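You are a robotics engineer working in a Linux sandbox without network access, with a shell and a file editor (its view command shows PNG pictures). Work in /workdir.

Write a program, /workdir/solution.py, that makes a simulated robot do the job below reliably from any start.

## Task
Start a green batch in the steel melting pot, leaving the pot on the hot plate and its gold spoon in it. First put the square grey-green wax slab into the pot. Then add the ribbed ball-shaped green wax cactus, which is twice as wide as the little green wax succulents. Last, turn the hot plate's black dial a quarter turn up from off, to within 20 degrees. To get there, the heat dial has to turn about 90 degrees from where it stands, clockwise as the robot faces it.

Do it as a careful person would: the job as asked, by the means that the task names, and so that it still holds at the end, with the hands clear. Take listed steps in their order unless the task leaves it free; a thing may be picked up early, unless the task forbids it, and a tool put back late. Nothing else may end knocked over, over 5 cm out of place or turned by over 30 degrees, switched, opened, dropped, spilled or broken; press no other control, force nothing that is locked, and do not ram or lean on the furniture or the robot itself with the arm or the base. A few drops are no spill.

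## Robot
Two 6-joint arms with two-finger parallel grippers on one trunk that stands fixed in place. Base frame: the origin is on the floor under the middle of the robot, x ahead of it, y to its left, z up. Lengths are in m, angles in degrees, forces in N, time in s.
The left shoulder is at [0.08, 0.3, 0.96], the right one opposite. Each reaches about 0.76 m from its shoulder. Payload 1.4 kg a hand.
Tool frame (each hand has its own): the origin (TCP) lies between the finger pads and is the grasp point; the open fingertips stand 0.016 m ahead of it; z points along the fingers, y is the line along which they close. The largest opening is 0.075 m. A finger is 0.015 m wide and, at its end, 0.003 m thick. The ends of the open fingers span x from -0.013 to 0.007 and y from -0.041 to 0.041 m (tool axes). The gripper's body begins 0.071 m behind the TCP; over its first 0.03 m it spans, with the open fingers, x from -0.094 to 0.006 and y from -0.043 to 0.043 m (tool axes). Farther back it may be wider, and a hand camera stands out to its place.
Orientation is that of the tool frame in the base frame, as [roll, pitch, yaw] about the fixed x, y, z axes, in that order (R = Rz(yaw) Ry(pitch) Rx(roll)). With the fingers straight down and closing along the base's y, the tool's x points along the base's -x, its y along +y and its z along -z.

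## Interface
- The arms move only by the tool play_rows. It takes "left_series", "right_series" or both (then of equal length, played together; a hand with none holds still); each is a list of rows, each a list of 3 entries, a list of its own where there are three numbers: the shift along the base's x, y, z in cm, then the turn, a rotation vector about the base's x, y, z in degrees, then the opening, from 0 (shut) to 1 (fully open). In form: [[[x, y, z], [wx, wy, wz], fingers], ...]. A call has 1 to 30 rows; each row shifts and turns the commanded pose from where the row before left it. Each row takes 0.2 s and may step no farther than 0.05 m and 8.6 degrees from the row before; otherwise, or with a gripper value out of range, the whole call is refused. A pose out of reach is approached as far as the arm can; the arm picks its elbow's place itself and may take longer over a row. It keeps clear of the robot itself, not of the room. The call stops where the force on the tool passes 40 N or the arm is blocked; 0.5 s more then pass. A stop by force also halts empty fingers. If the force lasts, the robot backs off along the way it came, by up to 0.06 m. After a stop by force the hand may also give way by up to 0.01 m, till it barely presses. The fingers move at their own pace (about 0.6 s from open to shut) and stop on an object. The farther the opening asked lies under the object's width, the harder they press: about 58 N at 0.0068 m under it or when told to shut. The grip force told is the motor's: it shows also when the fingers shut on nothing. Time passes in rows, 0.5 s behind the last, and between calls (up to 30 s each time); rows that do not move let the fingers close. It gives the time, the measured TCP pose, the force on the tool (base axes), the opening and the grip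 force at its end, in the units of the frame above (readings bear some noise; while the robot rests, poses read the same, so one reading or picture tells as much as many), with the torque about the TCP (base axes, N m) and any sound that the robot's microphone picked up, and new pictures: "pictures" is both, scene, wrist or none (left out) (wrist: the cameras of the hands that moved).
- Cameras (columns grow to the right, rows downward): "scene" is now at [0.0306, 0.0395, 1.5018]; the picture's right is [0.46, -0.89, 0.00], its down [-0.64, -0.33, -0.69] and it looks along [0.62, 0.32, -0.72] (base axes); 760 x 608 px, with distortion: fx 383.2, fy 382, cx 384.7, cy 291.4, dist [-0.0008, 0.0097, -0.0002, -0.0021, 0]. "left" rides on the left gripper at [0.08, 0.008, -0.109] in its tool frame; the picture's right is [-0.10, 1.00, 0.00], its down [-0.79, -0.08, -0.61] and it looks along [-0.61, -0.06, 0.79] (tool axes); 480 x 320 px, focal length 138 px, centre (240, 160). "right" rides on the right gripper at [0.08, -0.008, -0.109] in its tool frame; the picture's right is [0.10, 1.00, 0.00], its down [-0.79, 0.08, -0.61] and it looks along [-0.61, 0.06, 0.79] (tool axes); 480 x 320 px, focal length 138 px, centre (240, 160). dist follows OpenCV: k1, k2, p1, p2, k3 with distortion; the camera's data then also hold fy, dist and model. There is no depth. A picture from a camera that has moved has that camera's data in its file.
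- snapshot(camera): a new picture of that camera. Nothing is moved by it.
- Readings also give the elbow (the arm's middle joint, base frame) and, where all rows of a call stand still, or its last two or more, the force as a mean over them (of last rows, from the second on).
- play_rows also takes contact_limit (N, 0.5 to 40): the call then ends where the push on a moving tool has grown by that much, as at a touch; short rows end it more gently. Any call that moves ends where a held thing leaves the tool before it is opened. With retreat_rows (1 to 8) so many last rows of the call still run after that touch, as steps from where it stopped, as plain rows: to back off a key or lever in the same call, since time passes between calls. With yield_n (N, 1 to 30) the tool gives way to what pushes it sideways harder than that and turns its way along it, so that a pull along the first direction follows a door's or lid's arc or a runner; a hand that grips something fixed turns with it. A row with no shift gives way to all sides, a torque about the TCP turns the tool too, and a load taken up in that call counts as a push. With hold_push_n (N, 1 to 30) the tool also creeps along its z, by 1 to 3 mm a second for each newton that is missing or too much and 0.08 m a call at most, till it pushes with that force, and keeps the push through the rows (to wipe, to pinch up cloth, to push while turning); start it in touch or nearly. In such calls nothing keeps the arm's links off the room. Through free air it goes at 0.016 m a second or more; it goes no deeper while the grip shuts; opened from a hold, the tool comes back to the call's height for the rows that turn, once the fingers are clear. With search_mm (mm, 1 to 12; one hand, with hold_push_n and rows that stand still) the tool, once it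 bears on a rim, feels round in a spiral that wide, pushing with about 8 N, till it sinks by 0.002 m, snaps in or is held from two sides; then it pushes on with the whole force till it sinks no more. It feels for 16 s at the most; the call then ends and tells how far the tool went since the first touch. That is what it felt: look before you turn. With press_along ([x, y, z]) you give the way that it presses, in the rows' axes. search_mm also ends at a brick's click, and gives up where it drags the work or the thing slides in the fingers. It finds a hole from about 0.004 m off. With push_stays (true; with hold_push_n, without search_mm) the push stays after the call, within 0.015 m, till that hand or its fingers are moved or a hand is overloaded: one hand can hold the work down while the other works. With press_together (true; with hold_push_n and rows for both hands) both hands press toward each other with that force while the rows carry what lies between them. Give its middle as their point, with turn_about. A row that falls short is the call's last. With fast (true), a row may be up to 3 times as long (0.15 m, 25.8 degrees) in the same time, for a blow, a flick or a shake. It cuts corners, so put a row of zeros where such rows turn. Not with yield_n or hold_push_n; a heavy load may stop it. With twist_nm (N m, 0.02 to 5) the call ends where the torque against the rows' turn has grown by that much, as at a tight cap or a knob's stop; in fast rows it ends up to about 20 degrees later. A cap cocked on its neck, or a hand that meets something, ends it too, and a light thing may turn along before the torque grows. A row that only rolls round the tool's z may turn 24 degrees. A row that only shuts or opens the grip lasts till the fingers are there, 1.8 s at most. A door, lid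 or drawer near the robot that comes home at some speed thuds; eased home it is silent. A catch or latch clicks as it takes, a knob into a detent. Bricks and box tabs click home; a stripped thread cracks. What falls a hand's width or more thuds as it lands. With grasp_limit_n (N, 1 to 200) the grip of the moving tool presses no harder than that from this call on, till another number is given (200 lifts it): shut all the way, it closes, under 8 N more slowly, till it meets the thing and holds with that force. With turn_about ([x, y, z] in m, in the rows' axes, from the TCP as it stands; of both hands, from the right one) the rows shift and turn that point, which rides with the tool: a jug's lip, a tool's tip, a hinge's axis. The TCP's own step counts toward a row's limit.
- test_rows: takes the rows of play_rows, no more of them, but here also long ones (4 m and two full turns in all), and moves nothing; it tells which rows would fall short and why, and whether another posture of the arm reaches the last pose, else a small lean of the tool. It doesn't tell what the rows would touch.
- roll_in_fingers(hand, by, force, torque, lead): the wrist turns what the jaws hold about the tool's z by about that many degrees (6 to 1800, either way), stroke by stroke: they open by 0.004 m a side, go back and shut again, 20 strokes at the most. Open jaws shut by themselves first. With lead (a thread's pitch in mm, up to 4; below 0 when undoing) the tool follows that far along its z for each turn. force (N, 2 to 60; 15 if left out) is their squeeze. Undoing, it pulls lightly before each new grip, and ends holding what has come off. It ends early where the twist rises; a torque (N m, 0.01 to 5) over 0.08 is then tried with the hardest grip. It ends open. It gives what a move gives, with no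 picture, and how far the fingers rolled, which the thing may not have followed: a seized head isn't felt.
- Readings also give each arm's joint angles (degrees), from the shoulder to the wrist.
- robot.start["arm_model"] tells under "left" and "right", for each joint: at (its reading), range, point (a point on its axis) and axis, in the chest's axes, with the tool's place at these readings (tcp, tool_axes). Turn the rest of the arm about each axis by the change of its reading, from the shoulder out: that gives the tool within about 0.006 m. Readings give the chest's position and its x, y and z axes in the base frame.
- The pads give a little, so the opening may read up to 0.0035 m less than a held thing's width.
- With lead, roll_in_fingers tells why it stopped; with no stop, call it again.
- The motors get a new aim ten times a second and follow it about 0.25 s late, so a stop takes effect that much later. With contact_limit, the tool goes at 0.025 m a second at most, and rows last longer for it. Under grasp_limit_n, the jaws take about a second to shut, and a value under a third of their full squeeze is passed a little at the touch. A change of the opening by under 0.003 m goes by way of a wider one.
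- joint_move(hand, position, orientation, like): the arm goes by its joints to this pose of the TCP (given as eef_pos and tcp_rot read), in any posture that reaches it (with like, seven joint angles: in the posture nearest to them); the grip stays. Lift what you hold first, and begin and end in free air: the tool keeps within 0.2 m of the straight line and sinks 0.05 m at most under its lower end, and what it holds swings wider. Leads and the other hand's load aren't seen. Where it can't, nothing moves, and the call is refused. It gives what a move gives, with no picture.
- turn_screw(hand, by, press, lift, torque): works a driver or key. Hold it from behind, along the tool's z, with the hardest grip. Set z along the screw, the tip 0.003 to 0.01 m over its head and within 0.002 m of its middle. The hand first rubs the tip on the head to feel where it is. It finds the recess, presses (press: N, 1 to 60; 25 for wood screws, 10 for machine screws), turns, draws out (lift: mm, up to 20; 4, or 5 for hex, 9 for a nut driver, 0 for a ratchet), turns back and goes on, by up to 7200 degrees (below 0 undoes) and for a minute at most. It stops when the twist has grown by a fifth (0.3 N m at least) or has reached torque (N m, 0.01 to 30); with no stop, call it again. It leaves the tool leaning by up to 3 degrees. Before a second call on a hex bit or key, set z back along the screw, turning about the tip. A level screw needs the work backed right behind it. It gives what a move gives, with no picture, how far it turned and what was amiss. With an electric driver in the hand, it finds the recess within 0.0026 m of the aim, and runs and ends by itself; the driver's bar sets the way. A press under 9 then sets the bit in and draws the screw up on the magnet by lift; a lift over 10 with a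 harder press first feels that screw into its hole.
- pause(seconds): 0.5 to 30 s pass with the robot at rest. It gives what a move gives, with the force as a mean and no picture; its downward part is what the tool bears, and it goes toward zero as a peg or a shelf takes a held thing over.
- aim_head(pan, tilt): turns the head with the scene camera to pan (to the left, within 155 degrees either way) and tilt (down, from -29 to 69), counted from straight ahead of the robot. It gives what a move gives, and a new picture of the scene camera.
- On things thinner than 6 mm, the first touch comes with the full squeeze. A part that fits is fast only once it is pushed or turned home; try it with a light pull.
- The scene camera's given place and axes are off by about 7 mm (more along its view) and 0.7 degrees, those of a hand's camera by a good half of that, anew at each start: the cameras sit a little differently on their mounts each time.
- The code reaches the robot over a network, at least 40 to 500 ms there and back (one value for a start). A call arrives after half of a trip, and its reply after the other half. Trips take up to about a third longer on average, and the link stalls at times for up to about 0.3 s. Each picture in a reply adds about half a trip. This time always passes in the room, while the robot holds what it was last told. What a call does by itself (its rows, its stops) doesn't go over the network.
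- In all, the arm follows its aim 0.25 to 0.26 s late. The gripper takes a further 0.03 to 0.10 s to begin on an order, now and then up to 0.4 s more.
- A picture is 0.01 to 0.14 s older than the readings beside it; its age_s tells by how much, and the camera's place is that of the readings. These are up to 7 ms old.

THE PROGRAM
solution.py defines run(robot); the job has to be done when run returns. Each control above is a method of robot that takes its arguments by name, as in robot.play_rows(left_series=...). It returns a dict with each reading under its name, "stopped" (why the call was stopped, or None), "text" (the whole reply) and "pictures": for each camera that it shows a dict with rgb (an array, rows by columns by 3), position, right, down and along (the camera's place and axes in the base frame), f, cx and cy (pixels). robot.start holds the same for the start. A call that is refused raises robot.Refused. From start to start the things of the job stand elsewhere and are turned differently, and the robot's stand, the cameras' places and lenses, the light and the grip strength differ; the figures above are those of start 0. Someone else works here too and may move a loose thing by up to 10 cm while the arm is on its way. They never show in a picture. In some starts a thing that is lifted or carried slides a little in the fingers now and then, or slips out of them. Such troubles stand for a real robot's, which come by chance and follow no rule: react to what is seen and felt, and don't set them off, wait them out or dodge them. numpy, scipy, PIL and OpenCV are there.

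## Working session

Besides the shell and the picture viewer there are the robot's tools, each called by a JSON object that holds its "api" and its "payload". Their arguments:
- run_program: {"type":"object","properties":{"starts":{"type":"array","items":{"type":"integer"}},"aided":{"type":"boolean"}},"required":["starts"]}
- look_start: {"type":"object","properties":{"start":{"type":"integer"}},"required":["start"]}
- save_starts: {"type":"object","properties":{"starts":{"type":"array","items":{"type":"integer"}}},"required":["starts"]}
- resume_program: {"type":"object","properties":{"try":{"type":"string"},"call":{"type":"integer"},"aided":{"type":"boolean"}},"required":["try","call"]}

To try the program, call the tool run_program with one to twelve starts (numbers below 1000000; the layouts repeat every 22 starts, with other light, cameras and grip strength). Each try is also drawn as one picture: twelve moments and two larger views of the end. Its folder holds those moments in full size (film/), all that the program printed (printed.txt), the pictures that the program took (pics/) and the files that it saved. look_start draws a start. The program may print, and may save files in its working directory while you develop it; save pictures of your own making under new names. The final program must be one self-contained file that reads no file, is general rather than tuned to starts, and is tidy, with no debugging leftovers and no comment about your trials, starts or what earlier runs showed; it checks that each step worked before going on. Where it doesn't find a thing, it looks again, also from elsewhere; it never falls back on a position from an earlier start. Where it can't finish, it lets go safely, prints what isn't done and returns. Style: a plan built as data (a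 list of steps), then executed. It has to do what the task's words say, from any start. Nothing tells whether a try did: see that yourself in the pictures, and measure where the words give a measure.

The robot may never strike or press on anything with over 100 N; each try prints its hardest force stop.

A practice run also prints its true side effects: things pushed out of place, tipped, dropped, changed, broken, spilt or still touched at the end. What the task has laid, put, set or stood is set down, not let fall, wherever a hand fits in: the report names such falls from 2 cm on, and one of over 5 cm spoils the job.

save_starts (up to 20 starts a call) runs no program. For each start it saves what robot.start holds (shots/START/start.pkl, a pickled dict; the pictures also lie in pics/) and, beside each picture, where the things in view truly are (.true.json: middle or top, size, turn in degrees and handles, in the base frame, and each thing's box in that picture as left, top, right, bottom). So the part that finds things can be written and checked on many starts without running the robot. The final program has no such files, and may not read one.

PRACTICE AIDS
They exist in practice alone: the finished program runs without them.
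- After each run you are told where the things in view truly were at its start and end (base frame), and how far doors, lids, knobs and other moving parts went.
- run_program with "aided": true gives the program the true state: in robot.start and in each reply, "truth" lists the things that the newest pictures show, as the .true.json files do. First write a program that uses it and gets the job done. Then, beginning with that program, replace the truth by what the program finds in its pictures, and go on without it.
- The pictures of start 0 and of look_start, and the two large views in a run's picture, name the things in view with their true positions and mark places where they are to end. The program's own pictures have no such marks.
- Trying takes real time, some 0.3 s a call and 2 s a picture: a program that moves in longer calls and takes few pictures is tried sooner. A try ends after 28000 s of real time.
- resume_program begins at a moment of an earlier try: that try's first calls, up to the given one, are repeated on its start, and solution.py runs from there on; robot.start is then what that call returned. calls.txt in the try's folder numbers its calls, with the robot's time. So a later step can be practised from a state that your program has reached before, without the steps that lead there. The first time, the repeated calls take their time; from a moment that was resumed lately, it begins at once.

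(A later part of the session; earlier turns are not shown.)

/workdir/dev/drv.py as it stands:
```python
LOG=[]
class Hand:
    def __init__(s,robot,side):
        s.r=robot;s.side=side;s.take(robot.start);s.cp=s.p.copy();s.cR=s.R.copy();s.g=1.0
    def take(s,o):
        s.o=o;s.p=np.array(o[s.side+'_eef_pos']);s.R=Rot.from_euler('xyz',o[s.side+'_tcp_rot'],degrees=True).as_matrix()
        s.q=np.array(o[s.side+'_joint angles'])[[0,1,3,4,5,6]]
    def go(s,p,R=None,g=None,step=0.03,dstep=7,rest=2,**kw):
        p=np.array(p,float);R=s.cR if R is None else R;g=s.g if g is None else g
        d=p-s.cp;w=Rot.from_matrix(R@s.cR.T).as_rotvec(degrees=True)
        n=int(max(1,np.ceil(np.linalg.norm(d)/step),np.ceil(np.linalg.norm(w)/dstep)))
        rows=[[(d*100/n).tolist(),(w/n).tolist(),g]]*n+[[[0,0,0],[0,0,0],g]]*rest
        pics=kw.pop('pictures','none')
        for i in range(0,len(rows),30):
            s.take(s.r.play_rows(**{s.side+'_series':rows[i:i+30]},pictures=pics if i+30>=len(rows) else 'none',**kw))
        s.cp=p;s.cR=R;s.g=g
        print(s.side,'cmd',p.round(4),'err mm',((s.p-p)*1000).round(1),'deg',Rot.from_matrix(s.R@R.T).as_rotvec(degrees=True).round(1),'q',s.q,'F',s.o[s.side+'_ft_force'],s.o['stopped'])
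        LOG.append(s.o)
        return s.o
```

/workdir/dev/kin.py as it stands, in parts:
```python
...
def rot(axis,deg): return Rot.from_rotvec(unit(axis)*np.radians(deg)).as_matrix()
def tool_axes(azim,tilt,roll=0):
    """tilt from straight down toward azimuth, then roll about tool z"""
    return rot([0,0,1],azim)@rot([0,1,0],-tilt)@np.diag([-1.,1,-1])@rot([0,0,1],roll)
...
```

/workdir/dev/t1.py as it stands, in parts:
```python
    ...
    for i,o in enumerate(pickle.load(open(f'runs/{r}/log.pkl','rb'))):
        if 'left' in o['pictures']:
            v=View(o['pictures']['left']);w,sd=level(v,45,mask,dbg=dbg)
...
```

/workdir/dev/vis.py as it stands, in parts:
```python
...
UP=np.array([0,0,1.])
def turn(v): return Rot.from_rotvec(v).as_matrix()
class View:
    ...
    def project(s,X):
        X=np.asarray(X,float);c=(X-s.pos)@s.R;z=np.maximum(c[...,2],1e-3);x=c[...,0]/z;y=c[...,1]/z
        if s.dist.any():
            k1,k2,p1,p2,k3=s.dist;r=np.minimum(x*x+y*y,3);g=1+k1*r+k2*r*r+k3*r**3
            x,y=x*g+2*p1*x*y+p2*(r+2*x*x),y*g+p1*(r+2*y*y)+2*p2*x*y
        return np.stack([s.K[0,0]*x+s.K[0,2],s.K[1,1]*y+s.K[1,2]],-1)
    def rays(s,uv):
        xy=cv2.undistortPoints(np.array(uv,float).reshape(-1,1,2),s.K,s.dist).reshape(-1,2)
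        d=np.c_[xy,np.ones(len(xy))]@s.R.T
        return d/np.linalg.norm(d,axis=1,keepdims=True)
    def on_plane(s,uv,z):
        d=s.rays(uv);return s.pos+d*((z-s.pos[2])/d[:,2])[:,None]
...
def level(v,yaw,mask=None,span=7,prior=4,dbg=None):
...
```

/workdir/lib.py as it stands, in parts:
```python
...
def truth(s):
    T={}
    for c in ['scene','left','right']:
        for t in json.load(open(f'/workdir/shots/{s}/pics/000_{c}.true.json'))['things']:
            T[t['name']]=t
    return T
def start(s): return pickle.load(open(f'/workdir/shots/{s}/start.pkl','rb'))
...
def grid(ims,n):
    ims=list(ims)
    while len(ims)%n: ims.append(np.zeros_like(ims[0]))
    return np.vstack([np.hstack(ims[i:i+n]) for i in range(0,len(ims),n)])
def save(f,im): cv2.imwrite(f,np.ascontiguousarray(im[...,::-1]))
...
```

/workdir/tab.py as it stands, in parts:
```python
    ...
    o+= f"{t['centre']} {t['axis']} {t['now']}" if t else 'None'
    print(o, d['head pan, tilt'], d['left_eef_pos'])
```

```bash
cd /workdir; cat > dev/env.py <<'E'
import sys;sys.path.insert(0,'/workdir')
exec(open('/workdir/dev/kin.py').read());exec(open('/workdir/dev/vis.py').read())
from lib import *
np.set_printoptions(suppress=True,linewidth=200,precision=4)
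A45=rot(UP,45)
gmask=np.zeros((320,480),np.uint8);cv2.fillPoly(gmask,[np.array([[135,215],[205,135],[215,220],[270,220],[270,135],[358,215],[300,320],[190,320]])],1);gmask=gmask>0
def fixed(o,piv,cam='left'):
    v=View(o['pictures'][cam]);m=gmask.copy() if cam=='left' else np.zeros(v.rgb.shape[:2],bool)
    yy,xx=np.mgrid[:m.shape[0],:m.shape[1]];d=v.rays(np.c_[xx.ravel(),yy.ravel()])
    e=piv+A45@[-0.12,-0.22,0]-v.pos
    m|=((np.cross(e,d)[:,2]<0)&(d[:,:2]@e[:2]>-1)).reshape(m.shape)
    w,sd=level(v,45,m,span=6 if cam=='left' else 3,prior=3)
    c=np.array(o['left_eef_pos']) if cam=='left' else v.pos
    v.pos=c+turn(w)@(v.pos-c);v.R=turn(w)@v.R;v.w=np.degrees(w);v.sd=sd
    return v
def draw(v,curves,k=2,col=(0,255,255),im=None):
    if im is None: im=cv2.resize(v.rgb,None,fx=k,fy=k,interpolation=cv2.INTER_CUBIC)
    for c in curves:
        if ((np.array(c)-v.pos)@v.R[:,2]).min()<0.01: continue
        cv2.polylines(im,[(((v.project(c)+.5)*k-.5)*16).astype(np.int32)],False,col,1,cv2.LINE_AA,4)
    return im
def ortho(v,c,half,z,k,A=A45,ticks=0.02):
    g=np.arange(-half,half,1/k);U,V=np.meshgrid(-g,-g,indexing='ij');P=np.array([c[0],c[1],z])+U[...,None]*A[:,0]+V[...,None]*A[:,1]
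    uv=v.project(P).astype(np.float32);im=cv2.remap(v.rgb,uv[...,0],uv[...,1],cv2.INTER_CUBIC)
    if ticks:
        for t in np.arange(-int(half/ticks),int(half/ticks)+1)*ticks:
            i=int((half-t)*k);cl=(255,0,0) if abs(t)<1e-6 else (0,255,255)
            im[i:i+1,::4]=cl;im[::4,i:i+1]=cl
            cv2.putText(im,f'{t*100:.0f}',(i+2,12),0,.45,(0,0,255));cv2.putText(im,f'{t*100:.0f}',(2,i-2),0,.45,(0,0,255))
    return im
E
python3 - <<'E'
exec(open('dev/env.py').read())
L1=pickle.load(open('runs/005_start1/log.pkl','rb'));L0=pickle.load(open('runs/003_start0/log.pkl','rb'))
p1=np.array([.6159,.1439,.778]);p0=np.array([.722,.1085,.778])
V={i:fixed(L1[i],p1) for i in range(1,15)}
for i in V: print(i,V[i].w.round(1),V[i].sd.round(1))
for i in [7,9,19,20,21,22,25]:
    v=fixed(L0[i],p0);print('s0',i,v.w.round(1),v.sd.round(1))
def tri(obs):
    M=0;b=0
    for v,uv,p in obs:
        d=A45.T@v.rays([uv])[0];o=A45.T@(v.pos-p*[1,1,0]);P=np.eye(3)-np.outer(d,d);M=M+P;b=b+P@o
    return np.linalg.solve(M,b)
S=fixed(start(0),p0,'scene')
print('shelf top corner',tri([(V[9],(230.5,169.5),p1),(V[8],(260.75,194.5),p1),(S,(527,187),p0)]))
print('shelf bottom corner',tri([(V[9],(232.5,160.5),p1),(V[10],(228,185.5),p1),(V[8],(262.5,187.5),p1),(S,(526,194),p0)]))
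print('panel front top',tri([(V[8],(167,172.5),p1),(S,(607,247),p0)]))
for uv in [(261,452),(88,583)]: print('platform',S.on_plane([uv],0.85),S.on_plane([uv],0.89))
save('/tmp/a.png',grid([ortho(V[9],p1+A45@[.078,.029,0],.1,.881,4000,ticks=.01),ortho(V[10],p1+A45@[.078,.029,0],.1,.881,4000,ticks=.01),ortho(V[8],p1,.1,.788,4000,ticks=.01),ortho(V[7],p1,.1,.778,4000,ticks=.01)],2))
E
```

```text
1 [-3.  -3.4  1.1] [0.2 0.3 0.3]
2 [-1.5 -1.1  1. ] [0.2 0.3 0.3]
3 [-1.6 -1.5  0.6] [0.2 0.2 0.2]
4 [-3.  -3.9  1.2] [0.2 0.4 0.3]
5 [-1.  -0.2  1. ] [0.2 0.3 0.3]
6 [-1.3 -0.8  0.9] [0.3 0.3 0.2]
7 [-0.4 -1.  -0.3] [0.4 0.4 0.3]
8 [-0.8 -1.1  1.5] [0.3 0.3 0.4]
9 [-0.7 -0.9  0.9] [0.4 0.3 0.7]
10 [-0.9 -0.4  0.5] [0.3 0.3 0.8]
11 [-0.9 -0.7  1.1] [0.4 0.3 0.4]
12 [ 0.1 -2.2  4.9] [0.4 0.3 0.7]
13 [-1.   0.3 -1. ] [0.4 0.4 0.8]
14 [-1.5 -0.6 -1.1] [0.5 0.5 0.4]
s0 7 [-0.7  1.2  0.7] [0.4 0.3 0.3]
s0 9 [-0.2  0.6  0.5] [0.6 0.7 0.5]
s0 19 [-1.4  2.  -0.2] [0.4 0.4 0.4]
s0 20 [-0.4  1.1 -0.7] [0.2 0.2 0.7]
s0 21 [-1.4 -0.8 -1.5] [0.3 0.3 0.7]
s0 22 [-0.2  0.7 -1.1] [0.3 0.3 0.4]
s0 25 [-1.9  1.1 -0. ] [0.3 0.3 0.3]
shelf top corner [ 0.1797 -0.1606  0.9887]
shelf bottom corner [ 0.1841 -0.1639  0.9651]
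panel front top [-0.0809 -0.1937  0.9873]
platform [[0.1587 0.3409 0.85  ]] [[0.1508 0.3224 0.89  ]]
platform [[-0.0831  0.4323  0.85  ]] [[-0.0761  0.4082  0.89  ]]
```

View /tmp/a.png

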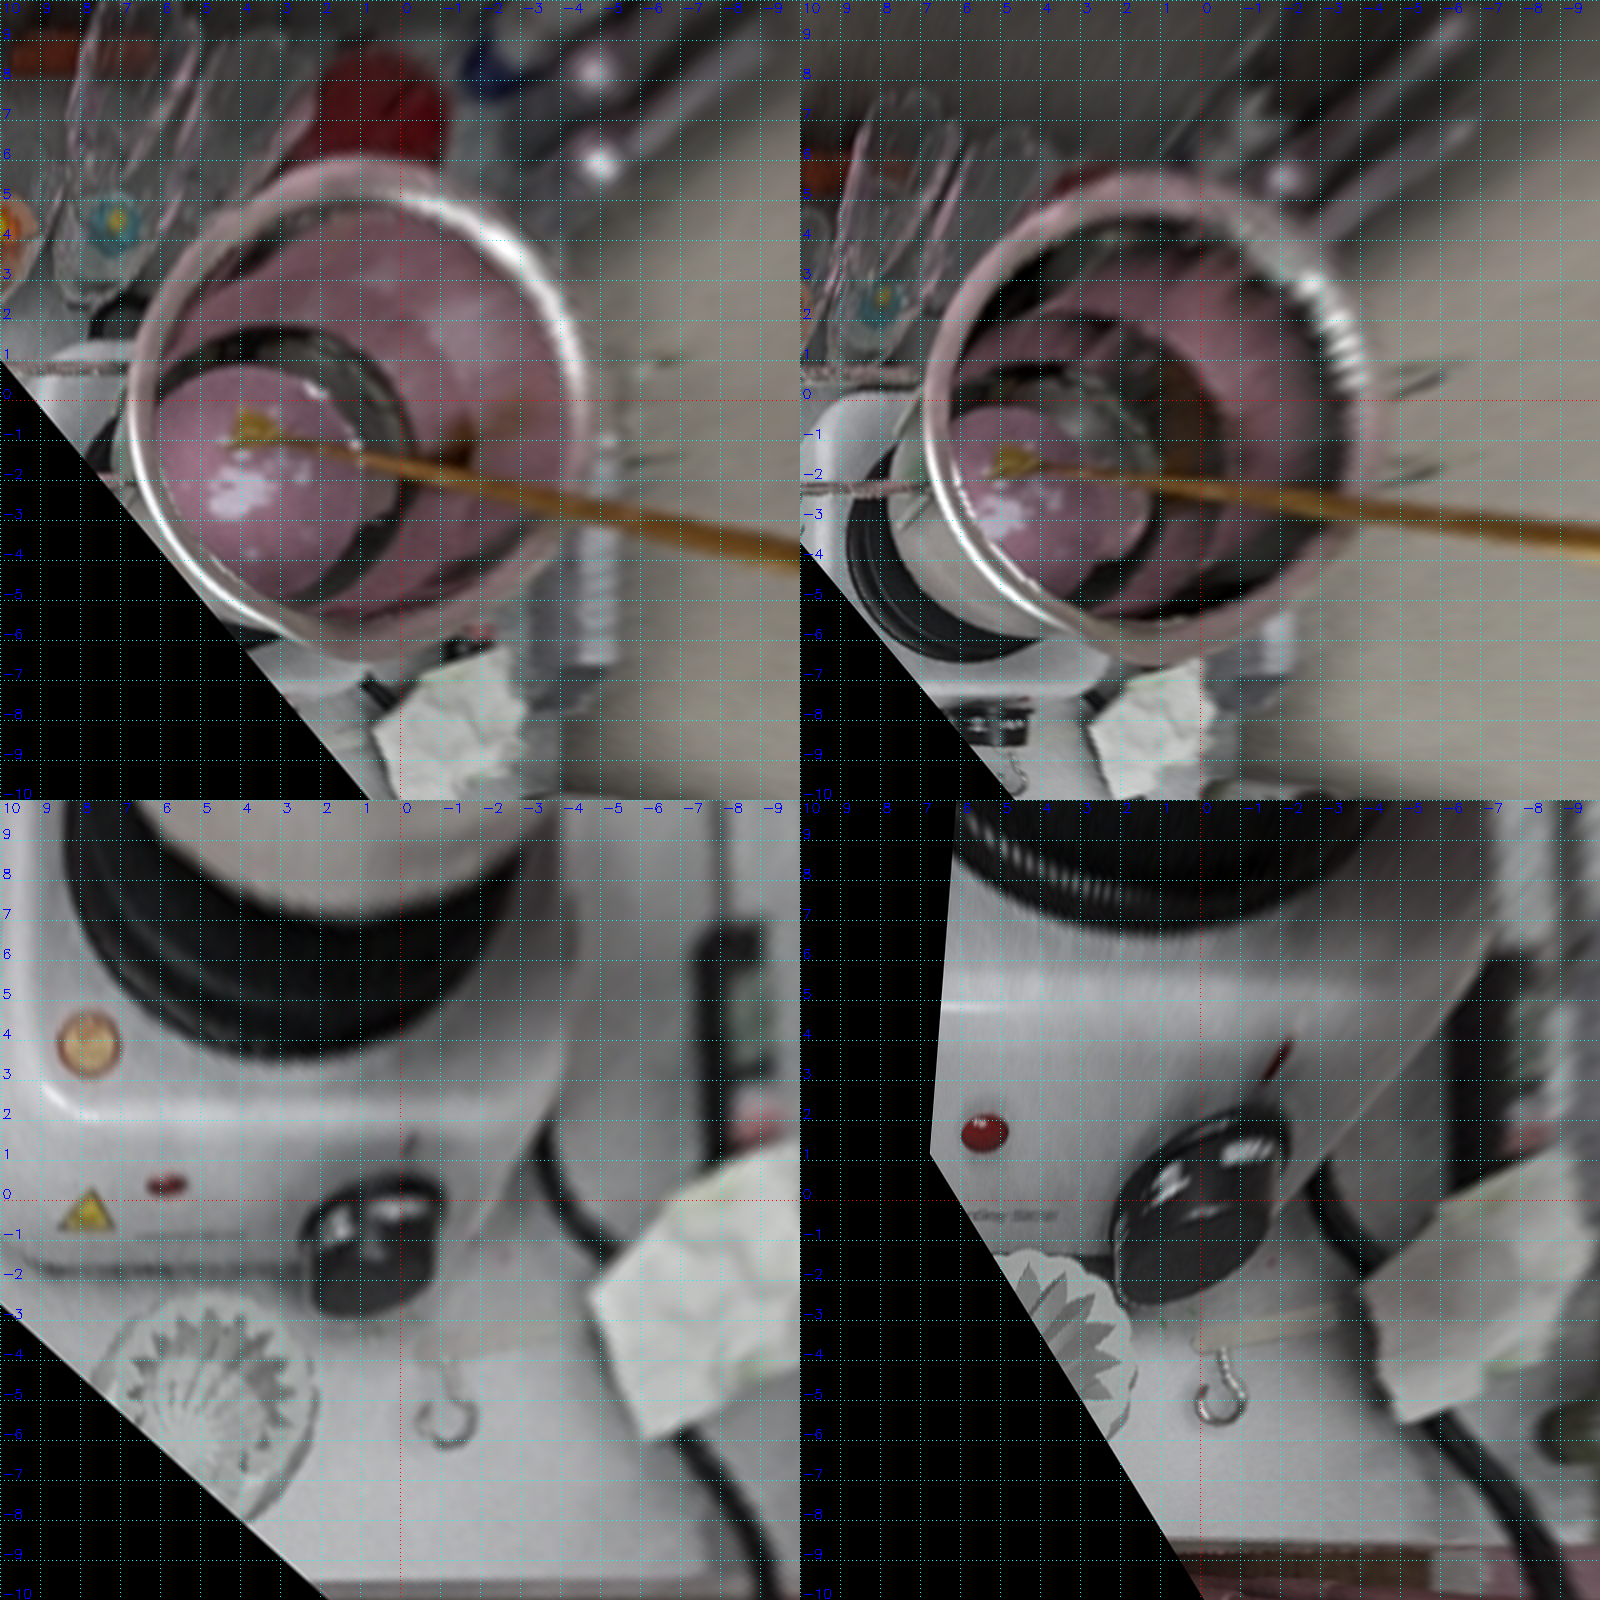

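```bash
cd /workdir; cat > dev/e4.py <<'E'
def run(robot):
    L=Hand(robot,'left');T={t['name']:t for t in robot.start['truth']}
    L.go(L.p+[-0.03,0,0.09],tool_axes(0,20),rest=0)
    L.go([0.24,0.52,1.13],tool_axes(50,65),pictures='wrist',rest=3)
    L.go(L.cp,g=0,rest=1,pictures='wrist')
    L.go(L.cp,g=1,rest=1)
    LOG.append(robot.aim_head(pan=5,tilt=52))
    pickle.dump(LOG,open('log.pkl','wb'))
E
sed -i 's/^        print(s.side/        if VERB: print(s.side/' dev/drv.py; (echo VERB=0; cat dev/kin.py dev/drv.py dev/e4.py) > solution.py
```

```text
(no output)
```

{"api": "run_program", "payload": {"starts": [0,3,4,6,14,16,17,19]}}

```text
start 0: the program crashed; ended at 0 s after 0 calls; force stops 0; side effects: none; picture: runs/006_start0/film.png
truly, at the start (base frame, m): grey-green wax slab middle [0.509, 0.085, 0.759], turned -45.0 degrees; steel melting pot middle [0.726, 0.212, 0.849], turned -43.0 degrees; green wax cactus middle [0.511, 0.448, 0.764], turned -37.0 degrees; heat dial middle [0.716, 0.103, 0.778], turned to 0.0 degrees (shut 0.0, open 252.0); pink heart mould middle [0.442, 0.384, 0.756], turned -42.0 degrees; seven-cup succulent mould middle [0.3, 0.494, 0.836], turned -35.0 degrees; rose-shaped wax succulent middle [0.579, 0.342, 0.759], turned -45.0 degrees; tulip glass of lime hearts middle [0.584, 0.387, 0.777], turned 6.0 degrees; tool case lid middle [0.352, 0.529, 0.815], turned to -0.0 degrees (shut 0.0, open 100.0); pointed wax succulent middle [0.601, 0.321, 0.758], turned -45.0 degrees; flat daisy mould middle [0.59, 0.221, 0.755], turned -32.0 degrees; black plastic spacer middle [0.484, 0.502, 0.753], turned -129.0 degrees; white tool case middle [0.352, 0.529, 0.778], turned -45.0 degrees; tulip glass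 of sage hearts middle [0.627, 0.362, 0.777], turned -11.0 degrees; plain white heart tealight middle [0.461, 0.527, 0.764], turned -45.0 degrees; plain white heart tealight middle [0.523, 0.503, 0.764], turned -45.0 degrees
truly, at the end (base frame, m): grey-green wax slab middle [0.509, 0.085, 0.759], turned -45.0 degrees; steel melting pot middle [0.726, 0.212, 0.849], turned -43.0 degrees; green wax cactus middle [0.511, 0.448, 0.764], turned -37.0 degrees; heat dial middle [0.716, 0.103, 0.778], turned to 0.0 degrees (shut 0.0, open 252.0); pink heart mould middle [0.442, 0.384, 0.756], turned -42.0 degrees; seven-cup succulent mould middle [0.3, 0.494, 0.836], turned -35.0 degrees; rose-shaped wax succulent middle [0.579, 0.342, 0.759], turned -45.0 degrees; tulip glass of lime hearts middle [0.584, 0.387, 0.777], turned 6.0 degrees; tool case lid middle [0.352, 0.529, 0.815], turned to -0.0 degrees (shut 0.0, open 100.0); pointed wax succulent middle [0.601, 0.321, 0.758], turned -45.0 degrees; flat daisy mould middle [0.59, 0.221, 0.755], turned -32.0 degrees; black plastic spacer middle [0.484, 0.502, 0.753], turned -129.0 degrees; white tool case middle [0.352, 0.529, 0.778], turned -45.0 degrees; tulip glass of sage hearts middle [0.627, 0.362, 0.777], turned -11.0 degrees; plain white heart tealight middle [0.461, 0.527, 0.764], turned -45.0 degrees; plain white heart tealight middle [0.523, 0.503, 0.764], turned -45.0 degrees
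truly, parts that move: heat dial turns from 0 (shut) to 252 (open) degrees: 0 at the start, 0 to 0 on the way, 0 at the end; tool case lid turns from 0 (shut) to 100 (open) degrees: -0 at the start, -0 to -0 on the way, -0 at the end
Traceback (most recent call last):
  File "solution.py", line 57, in run
    L=Hand(robot,'left');T={t['name']:t for t in robot.start['truth']}
                                                 ~~~~~~~~~~~^^^^^^^^^
KeyError: 'truth'

start 3: the program crashed; ended at 0 s after 0 calls; force stops 0; side effects: none; picture: runs/006_start3/film.png
truly, at the start (base frame, m): grey-green wax slab middle [0.474, 0.049, 0.759], turned -45.0 degrees; steel melting pot middle [0.691, 0.177, 0.849], turned -43.0 degrees; green wax cactus middle [0.476, 0.412, 0.764], turned -37.0 degrees; heat dial middle [0.68, 0.067, 0.778], turned to 0.0 degrees (shut 0.0, open 252.0); pink heart mould middle [0.407, 0.349, 0.756], turned -42.0 degrees; lime wax heart middle [0.537, 0.349, 0.81], turned -156.0 degrees; lime wax heart middle [0.55, 0.344, 0.803], turned 122.0 degrees; ochre wax heart middle [0.508, 0.364, 0.754], turned 155.0 degrees; lime wax heart middle [0.549, 0.365, 0.808], turned 72.0 degrees; tulip glass of lime hearts middle [0.548, 0.352, 0.777], turned 6.0 degrees; rose-shaped wax succulent middle [0.544, 0.307, 0.759], turned -45.0 degrees; sage wax heart middle [0.581, 0.324, 0.803], turned 144.0 degrees; orange daisy glass candle middle [0.534, 0.401, 0.771], turned -45.0 degrees; pointed wax succulent middle [0.566, 0.285, 0.758], turned -45.0 degrees; seven-cup succulent mould middle [0.264, 0.458, 0.836], turned -35.0 degrees; black plastic spacer middle [0.449, 0.467, 0.753], turned -129.0 degrees
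truly, at the end (base frame, m): grey-green wax slab middle [0.474, 0.049, 0.759], turned -45.0 degrees; steel melting pot middle [0.691, 0.177, 0.849], turned -43.0 degrees; green wax cactus middle [0.476, 0.412, 0.764], turned -37.0 degrees; heat dial middle [0.68, 0.067, 0.778], turned to 0.0 degrees (shut 0.0, open 252.0); pink heart mould middle [0.407, 0.349, 0.756], turned -42.0 degrees; lime wax heart middle [0.537, 0.349, 0.81], turned -156.0 degrees; lime wax heart middle [0.55, 0.344, 0.803], turned 122.0 degrees; ochre wax heart middle [0.508, 0.364, 0.754], turned 155.0 degrees; lime wax heart middle [0.549, 0.365, 0.808], turned 72.0 degrees; tulip glass of lime hearts middle [0.548, 0.352, 0.777], turned 6.0 degrees; rose-shaped wax succulent middle [0.544, 0.307, 0.759], turned -45.0 degrees; sage wax heart middle [0.581, 0.324, 0.803], turned 144.0 degrees; orange daisy glass candle middle [0.534, 0.401, 0.771], turned -45.0 degrees; pointed wax succulent middle [0.566, 0.285, 0.758], turned -45.0 degrees; seven-cup succulent mould middle [0.264, 0.458, 0.836], turned -35.0 degrees; black plastic spacer middle [0.449, 0.467, 0.753], turned -129.0 degrees
truly, parts that move: heat dial turns from 0 (shut) to 252 (open) degrees: 0 at the start, 0 to 0 on the way, 0 at the end
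Traceback (most recent call last):
  File "solution.py", line 57, in run
    L=Hand(robot,'left');T={t['name']:t for t in robot.start['truth']}
                                                 ~~~~~~~~~~~^^^^^^^^^
KeyError: 'truth'

start 4: the program crashed; ended at 0 s after 0 calls; force stops 0; side effects: none; picture: runs/006_start4/film.png
truly, at the start (base frame, m): grey-green wax slab middle [0.384, 0.009, 0.759], turned -136.0 degrees; steel melting pot middle [0.684, 0.187, 0.849], turned -36.0 degrees; green wax cactus middle [0.44, 0.448, 0.764], turned -37.0 degrees; heat dial middle [0.645, 0.103, 0.778], turned to 0.0 degrees (shut 0.0, open 252.0); pink heart mould middle [0.371, 0.384, 0.756], turned -42.0 degrees; rose-shaped wax succulent middle [0.508, 0.342, 0.759], turned -45.0 degrees; sage wax heart middle [0.546, 0.359, 0.803], turned 144.0 degrees; ochre wax heart middle [0.472, 0.399, 0.754], turned 155.0 degrees; tulip glass of lime hearts middle [0.513, 0.387, 0.777], turned 6.0 degrees; pointed wax succulent middle [0.531, 0.321, 0.758], turned -45.0 degrees; sage wax heart middle [0.557, 0.352, 0.801], turned -144.0 degrees; flat daisy mould middle [0.519, 0.221, 0.755], turned -32.0 degrees; tulip glass of sage hearts middle [0.556, 0.362, 0.777], turned -11.0 degrees; orange daisy glass candle middle [0.499, 0.436, 0.771], turned -45.0 degrees; plump-leaved wax succulent middle [0.562, 0.31, 0.757], turned -45.0 degrees; bead-leaved wax succulent middle [0.586, 0.294, 0.757], turned -45.0 degrees
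truly, at the end (base frame, m): grey-green wax slab middle [0.384, 0.009, 0.759], turned -136.0 degrees; steel melting pot middle [0.684, 0.187, 0.849], turned -36.0 degrees; green wax cactus middle [0.44, 0.448, 0.764], turned -37.0 degrees; heat dial middle [0.645, 0.103, 0.778], turned to 0.0 degrees (shut 0.0, open 252.0); pink heart mould middle [0.371, 0.384, 0.756], turned -42.0 degrees; rose-shaped wax succulent middle [0.508, 0.342, 0.759], turned -45.0 degrees; sage wax heart middle [0.546, 0.359, 0.803], turned 144.0 degrees; ochre wax heart middle [0.472, 0.399, 0.754], turned 155.0 degrees; tulip glass of lime hearts middle [0.513, 0.387, 0.777], turned 6.0 degrees; pointed wax succulent middle [0.531, 0.321, 0.758], turned -45.0 degrees; sage wax heart middle [0.557, 0.352, 0.801], turned -144.0 degrees; flat daisy mould middle [0.519, 0.221, 0.755], turned -32.0 degrees; tulip glass of sage hearts middle [0.556, 0.362, 0.777], turned -11.0 degrees; orange daisy glass candle middle [0.499, 0.436, 0.771], turned -45.0 degrees; plump-leaved wax succulent middle [0.562, 0.31, 0.757], turned -45.0 degrees; bead-leaved wax succulent middle [0.586, 0.294, 0.757], turned -45.0 degrees
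truly, parts that move: heat dial turns from 0 (shut) to 252 (open) degrees: 0 at the start, 0 to 0 on the way, 0 at the end
Traceback (most recent call last):
  File "solution.py", line 57, in run
    L=Hand(robot,'left');T={t['name']:t for t in robot.start['truth']}
                                                 ~~~~~~~~~~~^^^^^^^^^
KeyError: 'truth'

start 6: the program crashed; ended at 0 s after 0 calls; force stops 0; side effects: none; picture: runs/006_start6/film.png
truly, at the start (base frame, m): grey-green wax slab middle [0.474, 0.12, 0.759], turned -45.0 degrees; steel melting pot middle [0.691, 0.248, 0.849], turned -43.0 degrees; green wax cactus middle [0.476, 0.483, 0.764], turned -37.0 degrees; heat dial middle [0.68, 0.138, 0.778], turned to 0.0 degrees (shut 0.0, open 252.0); pink heart mould middle [0.407, 0.419, 0.756], turned -42.0 degrees; flat daisy mould middle [0.554, 0.256, 0.755], turned -32.0 degrees; ochre wax heart middle [0.508, 0.435, 0.754], turned 155.0 degrees; pointed wax succulent middle [0.566, 0.356, 0.758], turned -45.0 degrees; tulip glass of lime hearts middle [0.548, 0.423, 0.777], turned 6.0 degrees; plump-leaved wax succulent middle [0.597, 0.346, 0.757], turned -45.0 degrees; tulip glass of sage hearts middle [0.592, 0.397, 0.777], turned -11.0 degrees; orange daisy glass candle middle [0.534, 0.472, 0.771], turned -45.0 degrees; small flower mould middle [0.578, 0.178, 0.756], turned -20.0 degrees; bead-leaved wax succulent middle [0.621, 0.33, 0.757], turned -45.0 degrees; gloves box middle [0.591, -0.422, 0.752], turned -34.0 degrees; seven-cup succulent mould middle [0.264, 0.529, 0.836], turned -35.0 degrees
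truly, at the end (base frame, m): grey-green wax slab middle [0.474, 0.12, 0.759], turned -45.0 degrees; steel melting pot middle [0.691, 0.248, 0.849], turned -43.0 degrees; green wax cactus middle [0.476, 0.483, 0.764], turned -37.0 degrees; heat dial middle [0.68, 0.138, 0.778], turned to 0.0 degrees (shut 0.0, open 252.0); pink heart mould middle [0.407, 0.419, 0.756], turned -42.0 degrees; flat daisy mould middle [0.554, 0.256, 0.755], turned -32.0 degrees; ochre wax heart middle [0.508, 0.435, 0.754], turned 155.0 degrees; pointed wax succulent middle [0.566, 0.356, 0.758], turned -45.0 degrees; tulip glass of lime hearts middle [0.548, 0.423, 0.777], turned 6.0 degrees; plump-leaved wax succulent middle [0.597, 0.346, 0.757], turned -45.0 degrees; tulip glass of sage hearts middle [0.592, 0.397, 0.777], turned -11.0 degrees; orange daisy glass candle middle [0.534, 0.472, 0.771], turned -45.0 degrees; small flower mould middle [0.578, 0.178, 0.756], turned -20.0 degrees; bead-leaved wax succulent middle [0.621, 0.33, 0.757], turned -45.0 degrees; gloves box middle [0.591, -0.422, 0.752], turned -34.0 degrees; seven-cup succulent mould middle [0.264, 0.529, 0.836], turned -35.0 degrees
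truly, parts that move: heat dial turns from 0 (shut) to 252 (open) degrees: 0 at the start, 0 to 0 on the way, 0 at the end
Traceback (most recent call last):
  File "solution.py", line 57, in run
    L=Hand(robot,'left');T={t['name']:t for t in robot.start['truth']}
                                                 ~~~~~~~~~~~^^^^^^^^^
KeyError: 'truth'

start 14: the program crashed; ended at 0 s after 0 calls; force stops 0; side effects: none; picture: runs/006_start14/film.png
truly, at the start (base frame, m): grey-green wax slab middle [0.378, 0.103, 0.759], turned 60.0 degrees; steel melting pot middle [0.621, 0.236, 0.849], turned 27.0 degrees; green wax cactus middle [0.405, 0.483, 0.764], turned -37.0 degrees; heat dial middle [0.61, 0.138, 0.778], turned to 0.0 degrees (shut 0.0, open 252.0); lime wax heart middle [0.466, 0.419, 0.81], turned -156.0 degrees; lime wax heart middle [0.479, 0.415, 0.803], turned 122.0 degrees; flat daisy mould middle [0.484, 0.256, 0.755], turned -32.0 degrees; rose-shaped wax succulent middle [0.473, 0.378, 0.759], turned -45.0 degrees; pointed wax succulent middle [0.495, 0.356, 0.758], turned -45.0 degrees; lime wax heart middle [0.478, 0.435, 0.808], turned 72.0 degrees; tulip glass of lime hearts middle [0.478, 0.423, 0.777], turned 6.0 degrees; pink heart mould middle [0.336, 0.419, 0.756], turned -42.0 degrees; plump-leaved wax succulent middle [0.526, 0.346, 0.757], turned -45.0 degrees; ochre wax heart middle [0.437, 0.435, 0.754], turned 155.0 degrees; tulip glass of sage hearts middle [0.521, 0.397, 0.777], turned -11.0 degrees; bead-leaved wax succulent middle [0.55, 0.33, 0.757], turned -45.0 degrees
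truly, at the end (base frame, m): grey-green wax slab middle [0.378, 0.103, 0.759], turned 60.0 degrees; steel melting pot middle [0.621, 0.236, 0.849], turned 27.0 degrees; green wax cactus middle [0.405, 0.483, 0.764], turned -37.0 degrees; heat dial middle [0.61, 0.138, 0.778], turned to 0.0 degrees (shut 0.0, open 252.0); lime wax heart middle [0.466, 0.419, 0.81], turned -156.0 degrees; lime wax heart middle [0.479, 0.415, 0.803], turned 122.0 degrees; flat daisy mould middle [0.484, 0.256, 0.755], turned -32.0 degrees; rose-shaped wax succulent middle [0.473, 0.378, 0.759], turned -45.0 degrees; pointed wax succulent middle [0.495, 0.356, 0.758], turned -45.0 degrees; lime wax heart middle [0.478, 0.435, 0.808], turned 72.0 degrees; tulip glass of lime hearts middle [0.478, 0.423, 0.777], turned 6.0 degrees; pink heart mould middle [0.336, 0.419, 0.756], turned -42.0 degrees; plump-leaved wax succulent middle [0.526, 0.346, 0.757], turned -45.0 degrees; ochre wax heart middle [0.437, 0.435, 0.754], turned 155.0 degrees; tulip glass of sage hearts middle [0.521, 0.397, 0.777], turned -11.0 degrees; bead-leaved wax succulent middle [0.55, 0.33, 0.757], turned -45.0 degrees
truly, parts that move: heat dial turns from 0 (shut) to 252 (open) degrees: 0 at the start, 0 to 0 on the way, 0 at the end
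Traceback (most recent call last):
  File "solution.py", line 57, in run
    L=Hand(robot,'left');T={t['name']:t for t in robot.start['truth']}
                                                 ~~~~~~~~~~~^^^^^^^^^
KeyError: 'truth'

start 16: the program crashed; ended at 0 s after 0 calls; force stops 0; side effects: none; picture: runs/006_start16/film.png
truly, at the start (base frame, m): grey-green wax slab middle [0.325, 0.054, 0.759], turned 147.0 degrees; steel melting pot middle [0.634, 0.236, 0.849], turned -5.0 degrees; green wax cactus middle [0.405, 0.483, 0.764], turned -37.0 degrees; heat dial middle [0.61, 0.138, 0.778], turned to 0.0 degrees (shut 0.0, open 252.0); lime wax heart middle [0.466, 0.419, 0.81], turned -156.0 degrees; flat daisy mould middle [0.484, 0.256, 0.755], turned -32.0 degrees; lime wax heart middle [0.479, 0.415, 0.803], turned 122.0 degrees; rose-shaped wax succulent middle [0.473, 0.378, 0.759], turned -45.0 degrees; pointed wax succulent middle [0.495, 0.356, 0.758], turned -45.0 degrees; lime wax heart middle [0.478, 0.435, 0.808], turned 72.0 degrees; tulip glass of lime hearts middle [0.478, 0.423, 0.777], turned 6.0 degrees; plump-leaved wax succulent middle [0.526, 0.346, 0.757], turned -45.0 degrees; pink heart mould middle [0.336, 0.419, 0.756], turned -42.0 degrees; ochre wax heart middle [0.437, 0.435, 0.754], turned 155.0 degrees; tulip glass of sage hearts middle [0.521, 0.397, 0.777], turned -11.0 degrees; bead-leaved wax succulent middle [0.55, 0.33, 0.757], turned -45.0 degrees
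truly, at the end (base frame, m): grey-green wax slab middle [0.325, 0.054, 0.759], turned 147.0 degrees; steel melting pot middle [0.634, 0.236, 0.849], turned -5.0 degrees; green wax cactus middle [0.405, 0.483, 0.764], turned -37.0 degrees; heat dial middle [0.61, 0.138, 0.778], turned to 0.0 degrees (shut 0.0, open 252.0); lime wax heart middle [0.466, 0.419, 0.81], turned -156.0 degrees; flat daisy mould middle [0.484, 0.256, 0.755], turned -32.0 degrees; lime wax heart middle [0.479, 0.415, 0.803], turned 122.0 degrees; rose-shaped wax succulent middle [0.473, 0.378, 0.759], turned -45.0 degrees; pointed wax succulent middle [0.495, 0.356, 0.758], turned -45.0 degrees; lime wax heart middle [0.478, 0.435, 0.808], turned 72.0 degrees; tulip glass of lime hearts middle [0.478, 0.423, 0.777], turned 6.0 degrees; plump-leaved wax succulent middle [0.526, 0.346, 0.757], turned -45.0 degrees; pink heart mould middle [0.336, 0.419, 0.756], turned -42.0 degrees; ochre wax heart middle [0.437, 0.435, 0.754], turned 155.0 degrees; tulip glass of sage hearts middle [0.521, 0.397, 0.777], turned -11.0 degrees; bead-leaved wax succulent middle [0.55, 0.33, 0.757], turned -45.0 degrees
truly, parts that move: heat dial turns from 0 (shut) to 252 (open) degrees: 0 at the start, 0 to 0 on the way, 0 at the end
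Traceback (most recent call last):
  File "solution.py", line 57, in run
    L=Hand(robot,'left');T={t['name']:t for t in robot.start['truth']}
                                                 ~~~~~~~~~~~^^^^^^^^^
KeyError: 'truth'

start 17: the program crashed; ended at 0 s after 0 calls; force stops 0; side effects: none; picture: runs/006_start17/film.png
truly, at the start (base frame, m): grey-green wax slab middle [0.381, 0.185, 0.759], turned 169.0 degrees; steel melting pot middle [0.667, 0.345, 0.849], turned -1.0 degrees; green wax cactus middle [0.44, 0.589, 0.764], turned -37.0 degrees; heat dial middle [0.645, 0.244, 0.778], turned to 0.0 degrees (shut 0.0, open 252.0); flat daisy mould middle [0.519, 0.362, 0.755], turned -32.0 degrees; small flower mould middle [0.543, 0.284, 0.756], turned -20.0 degrees; gloves box middle [0.555, -0.316, 0.752], turned -34.0 degrees; dye chips box middle [0.596, -0.353, 0.791], turned -56.0 degrees; cactus mould middle [0.584, 0.247, 0.769], turned -45.0 degrees; pointed wax succulent middle [0.531, 0.462, 0.758], turned -45.0 degrees; rose-shaped wax succulent middle [0.508, 0.484, 0.759], turned -45.0 degrees; lime wax heart middle [0.501, 0.526, 0.81], turned -156.0 degrees; plump-leaved wax succulent middle [0.562, 0.452, 0.757], turned -45.0 degrees; sage wax heart middle [0.546, 0.501, 0.803], turned 144.0 degrees; lime wax heart middle [0.514, 0.521, 0.803], turned 122.0 degrees; sage wax heart middle [0.557, 0.494, 0.801], turned -144.0 degrees
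truly, at the end (base frame, m): grey-green wax slab middle [0.381, 0.185, 0.759], turned 169.0 degrees; steel melting pot middle [0.667, 0.345, 0.849], turned -1.0 degrees; green wax cactus middle [0.44, 0.589, 0.764], turned -37.0 degrees; heat dial middle [0.645, 0.244, 0.778], turned to 0.0 degrees (shut 0.0, open 252.0); flat daisy mould middle [0.519, 0.362, 0.755], turned -32.0 degrees; small flower mould middle [0.543, 0.284, 0.756], turned -20.0 degrees; gloves box middle [0.555, -0.316, 0.752], turned -34.0 degrees; dye chips box middle [0.596, -0.353, 0.791], turned -56.0 degrees; cactus mould middle [0.584, 0.247, 0.769], turned -45.0 degrees; pointed wax succulent middle [0.531, 0.462, 0.758], turned -45.0 degrees; rose-shaped wax succulent middle [0.508, 0.484, 0.759], turned -45.0 degrees; lime wax heart middle [0.501, 0.526, 0.81], turned -156.0 degrees; plump-leaved wax succulent middle [0.562, 0.452, 0.757], turned -45.0 degrees; sage wax heart middle [0.546, 0.501, 0.803], turned 144.0 degrees; lime wax heart middle [0.514, 0.521, 0.803], turned 122.0 degrees; sage wax heart middle [0.557, 0.494, 0.801], turned -144.0 degrees
truly, parts that move: heat dial turns from 0 (shut) to 252 (open) degrees: 0 at the start, 0 to 0 on the way, 0 at the end
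Traceback (most recent call last):
  File "solution.py", line 57, in run
    L=Hand(robot,'left');T={t['name']:t for t in robot.start['truth']}
                                                 ~~~~~~~~~~~^^^^^^^^^
KeyError: 'truth'

start 19: the program crashed; ended at 0 s after 0 calls; force stops 0; side effects: none; picture: runs/006_start19/film.png
truly, at the start (base frame, m): grey-green wax slab middle [0.334, 0.233, 0.759], turned -50.0 degrees; steel melting pot middle [0.681, 0.329, 0.849], turned -51.0 degrees; green wax cactus middle [0.44, 0.589, 0.764], turned -37.0 degrees; heat dial middle [0.645, 0.244, 0.778], turned to 0.0 degrees (shut 0.0, open 252.0); flat daisy mould middle [0.519, 0.362, 0.755], turned -32.0 degrees; small flower mould middle [0.543, 0.284, 0.756], turned -20.0 degrees; gloves box middle [0.555, -0.316, 0.752], turned -34.0 degrees; dye chips box middle [0.596, -0.353, 0.791], turned -56.0 degrees; cactus mould middle [0.584, 0.247, 0.769], turned -45.0 degrees; pointed wax succulent middle [0.531, 0.462, 0.758], turned -45.0 degrees; rose-shaped wax succulent middle [0.508, 0.484, 0.759], turned -45.0 degrees; plump-leaved wax succulent middle [0.562, 0.452, 0.757], turned -45.0 degrees; lime wax heart middle [0.501, 0.526, 0.81], turned -156.0 degrees; sage wax heart middle [0.546, 0.501, 0.803], turned 144.0 degrees; lime wax heart middle [0.514, 0.521, 0.803], turned 122.0 degrees; pink heart mould middle [0.371, 0.525, 0.756], turned -42.0 degrees
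truly, at the end (base frame, m): grey-green wax slab middle [0.334, 0.233, 0.759], turned -50.0 degrees; steel melting pot middle [0.681, 0.329, 0.849], turned -51.0 degrees; green wax cactus middle [0.44, 0.589, 0.764], turned -37.0 degrees; heat dial middle [0.645, 0.244, 0.778], turned to 0.0 degrees (shut 0.0, open 252.0); flat daisy mould middle [0.519, 0.362, 0.755], turned -32.0 degrees; small flower mould middle [0.543, 0.284, 0.756], turned -20.0 degrees; gloves box middle [0.555, -0.316, 0.752], turned -34.0 degrees; dye chips box middle [0.596, -0.353, 0.791], turned -56.0 degrees; cactus mould middle [0.584, 0.247, 0.769], turned -45.0 degrees; pointed wax succulent middle [0.531, 0.462, 0.758], turned -45.0 degrees; rose-shaped wax succulent middle [0.508, 0.484, 0.759], turned -45.0 degrees; plump-leaved wax succulent middle [0.562, 0.452, 0.757], turned -45.0 degrees; lime wax heart middle [0.501, 0.526, 0.81], turned -156.0 degrees; sage wax heart middle [0.546, 0.501, 0.803], turned 144.0 degrees; lime wax heart middle [0.514, 0.521, 0.803], turned 122.0 degrees; pink heart mould middle [0.371, 0.525, 0.756], turned -42.0 degrees
truly, parts that move: heat dial turns from 0 (shut) to 252 (open) degrees: 0 at the start, 0 to 0 on the way, 0 at the end
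Traceback (most recent call last):
  File "solution.py", line 57, in run
    L=Hand(robot,'left');T={t['name']:t for t in robot.start['truth']}
                                                 ~~~~~~~~~~~^^^^^^^^^
KeyError: 'truth'
```

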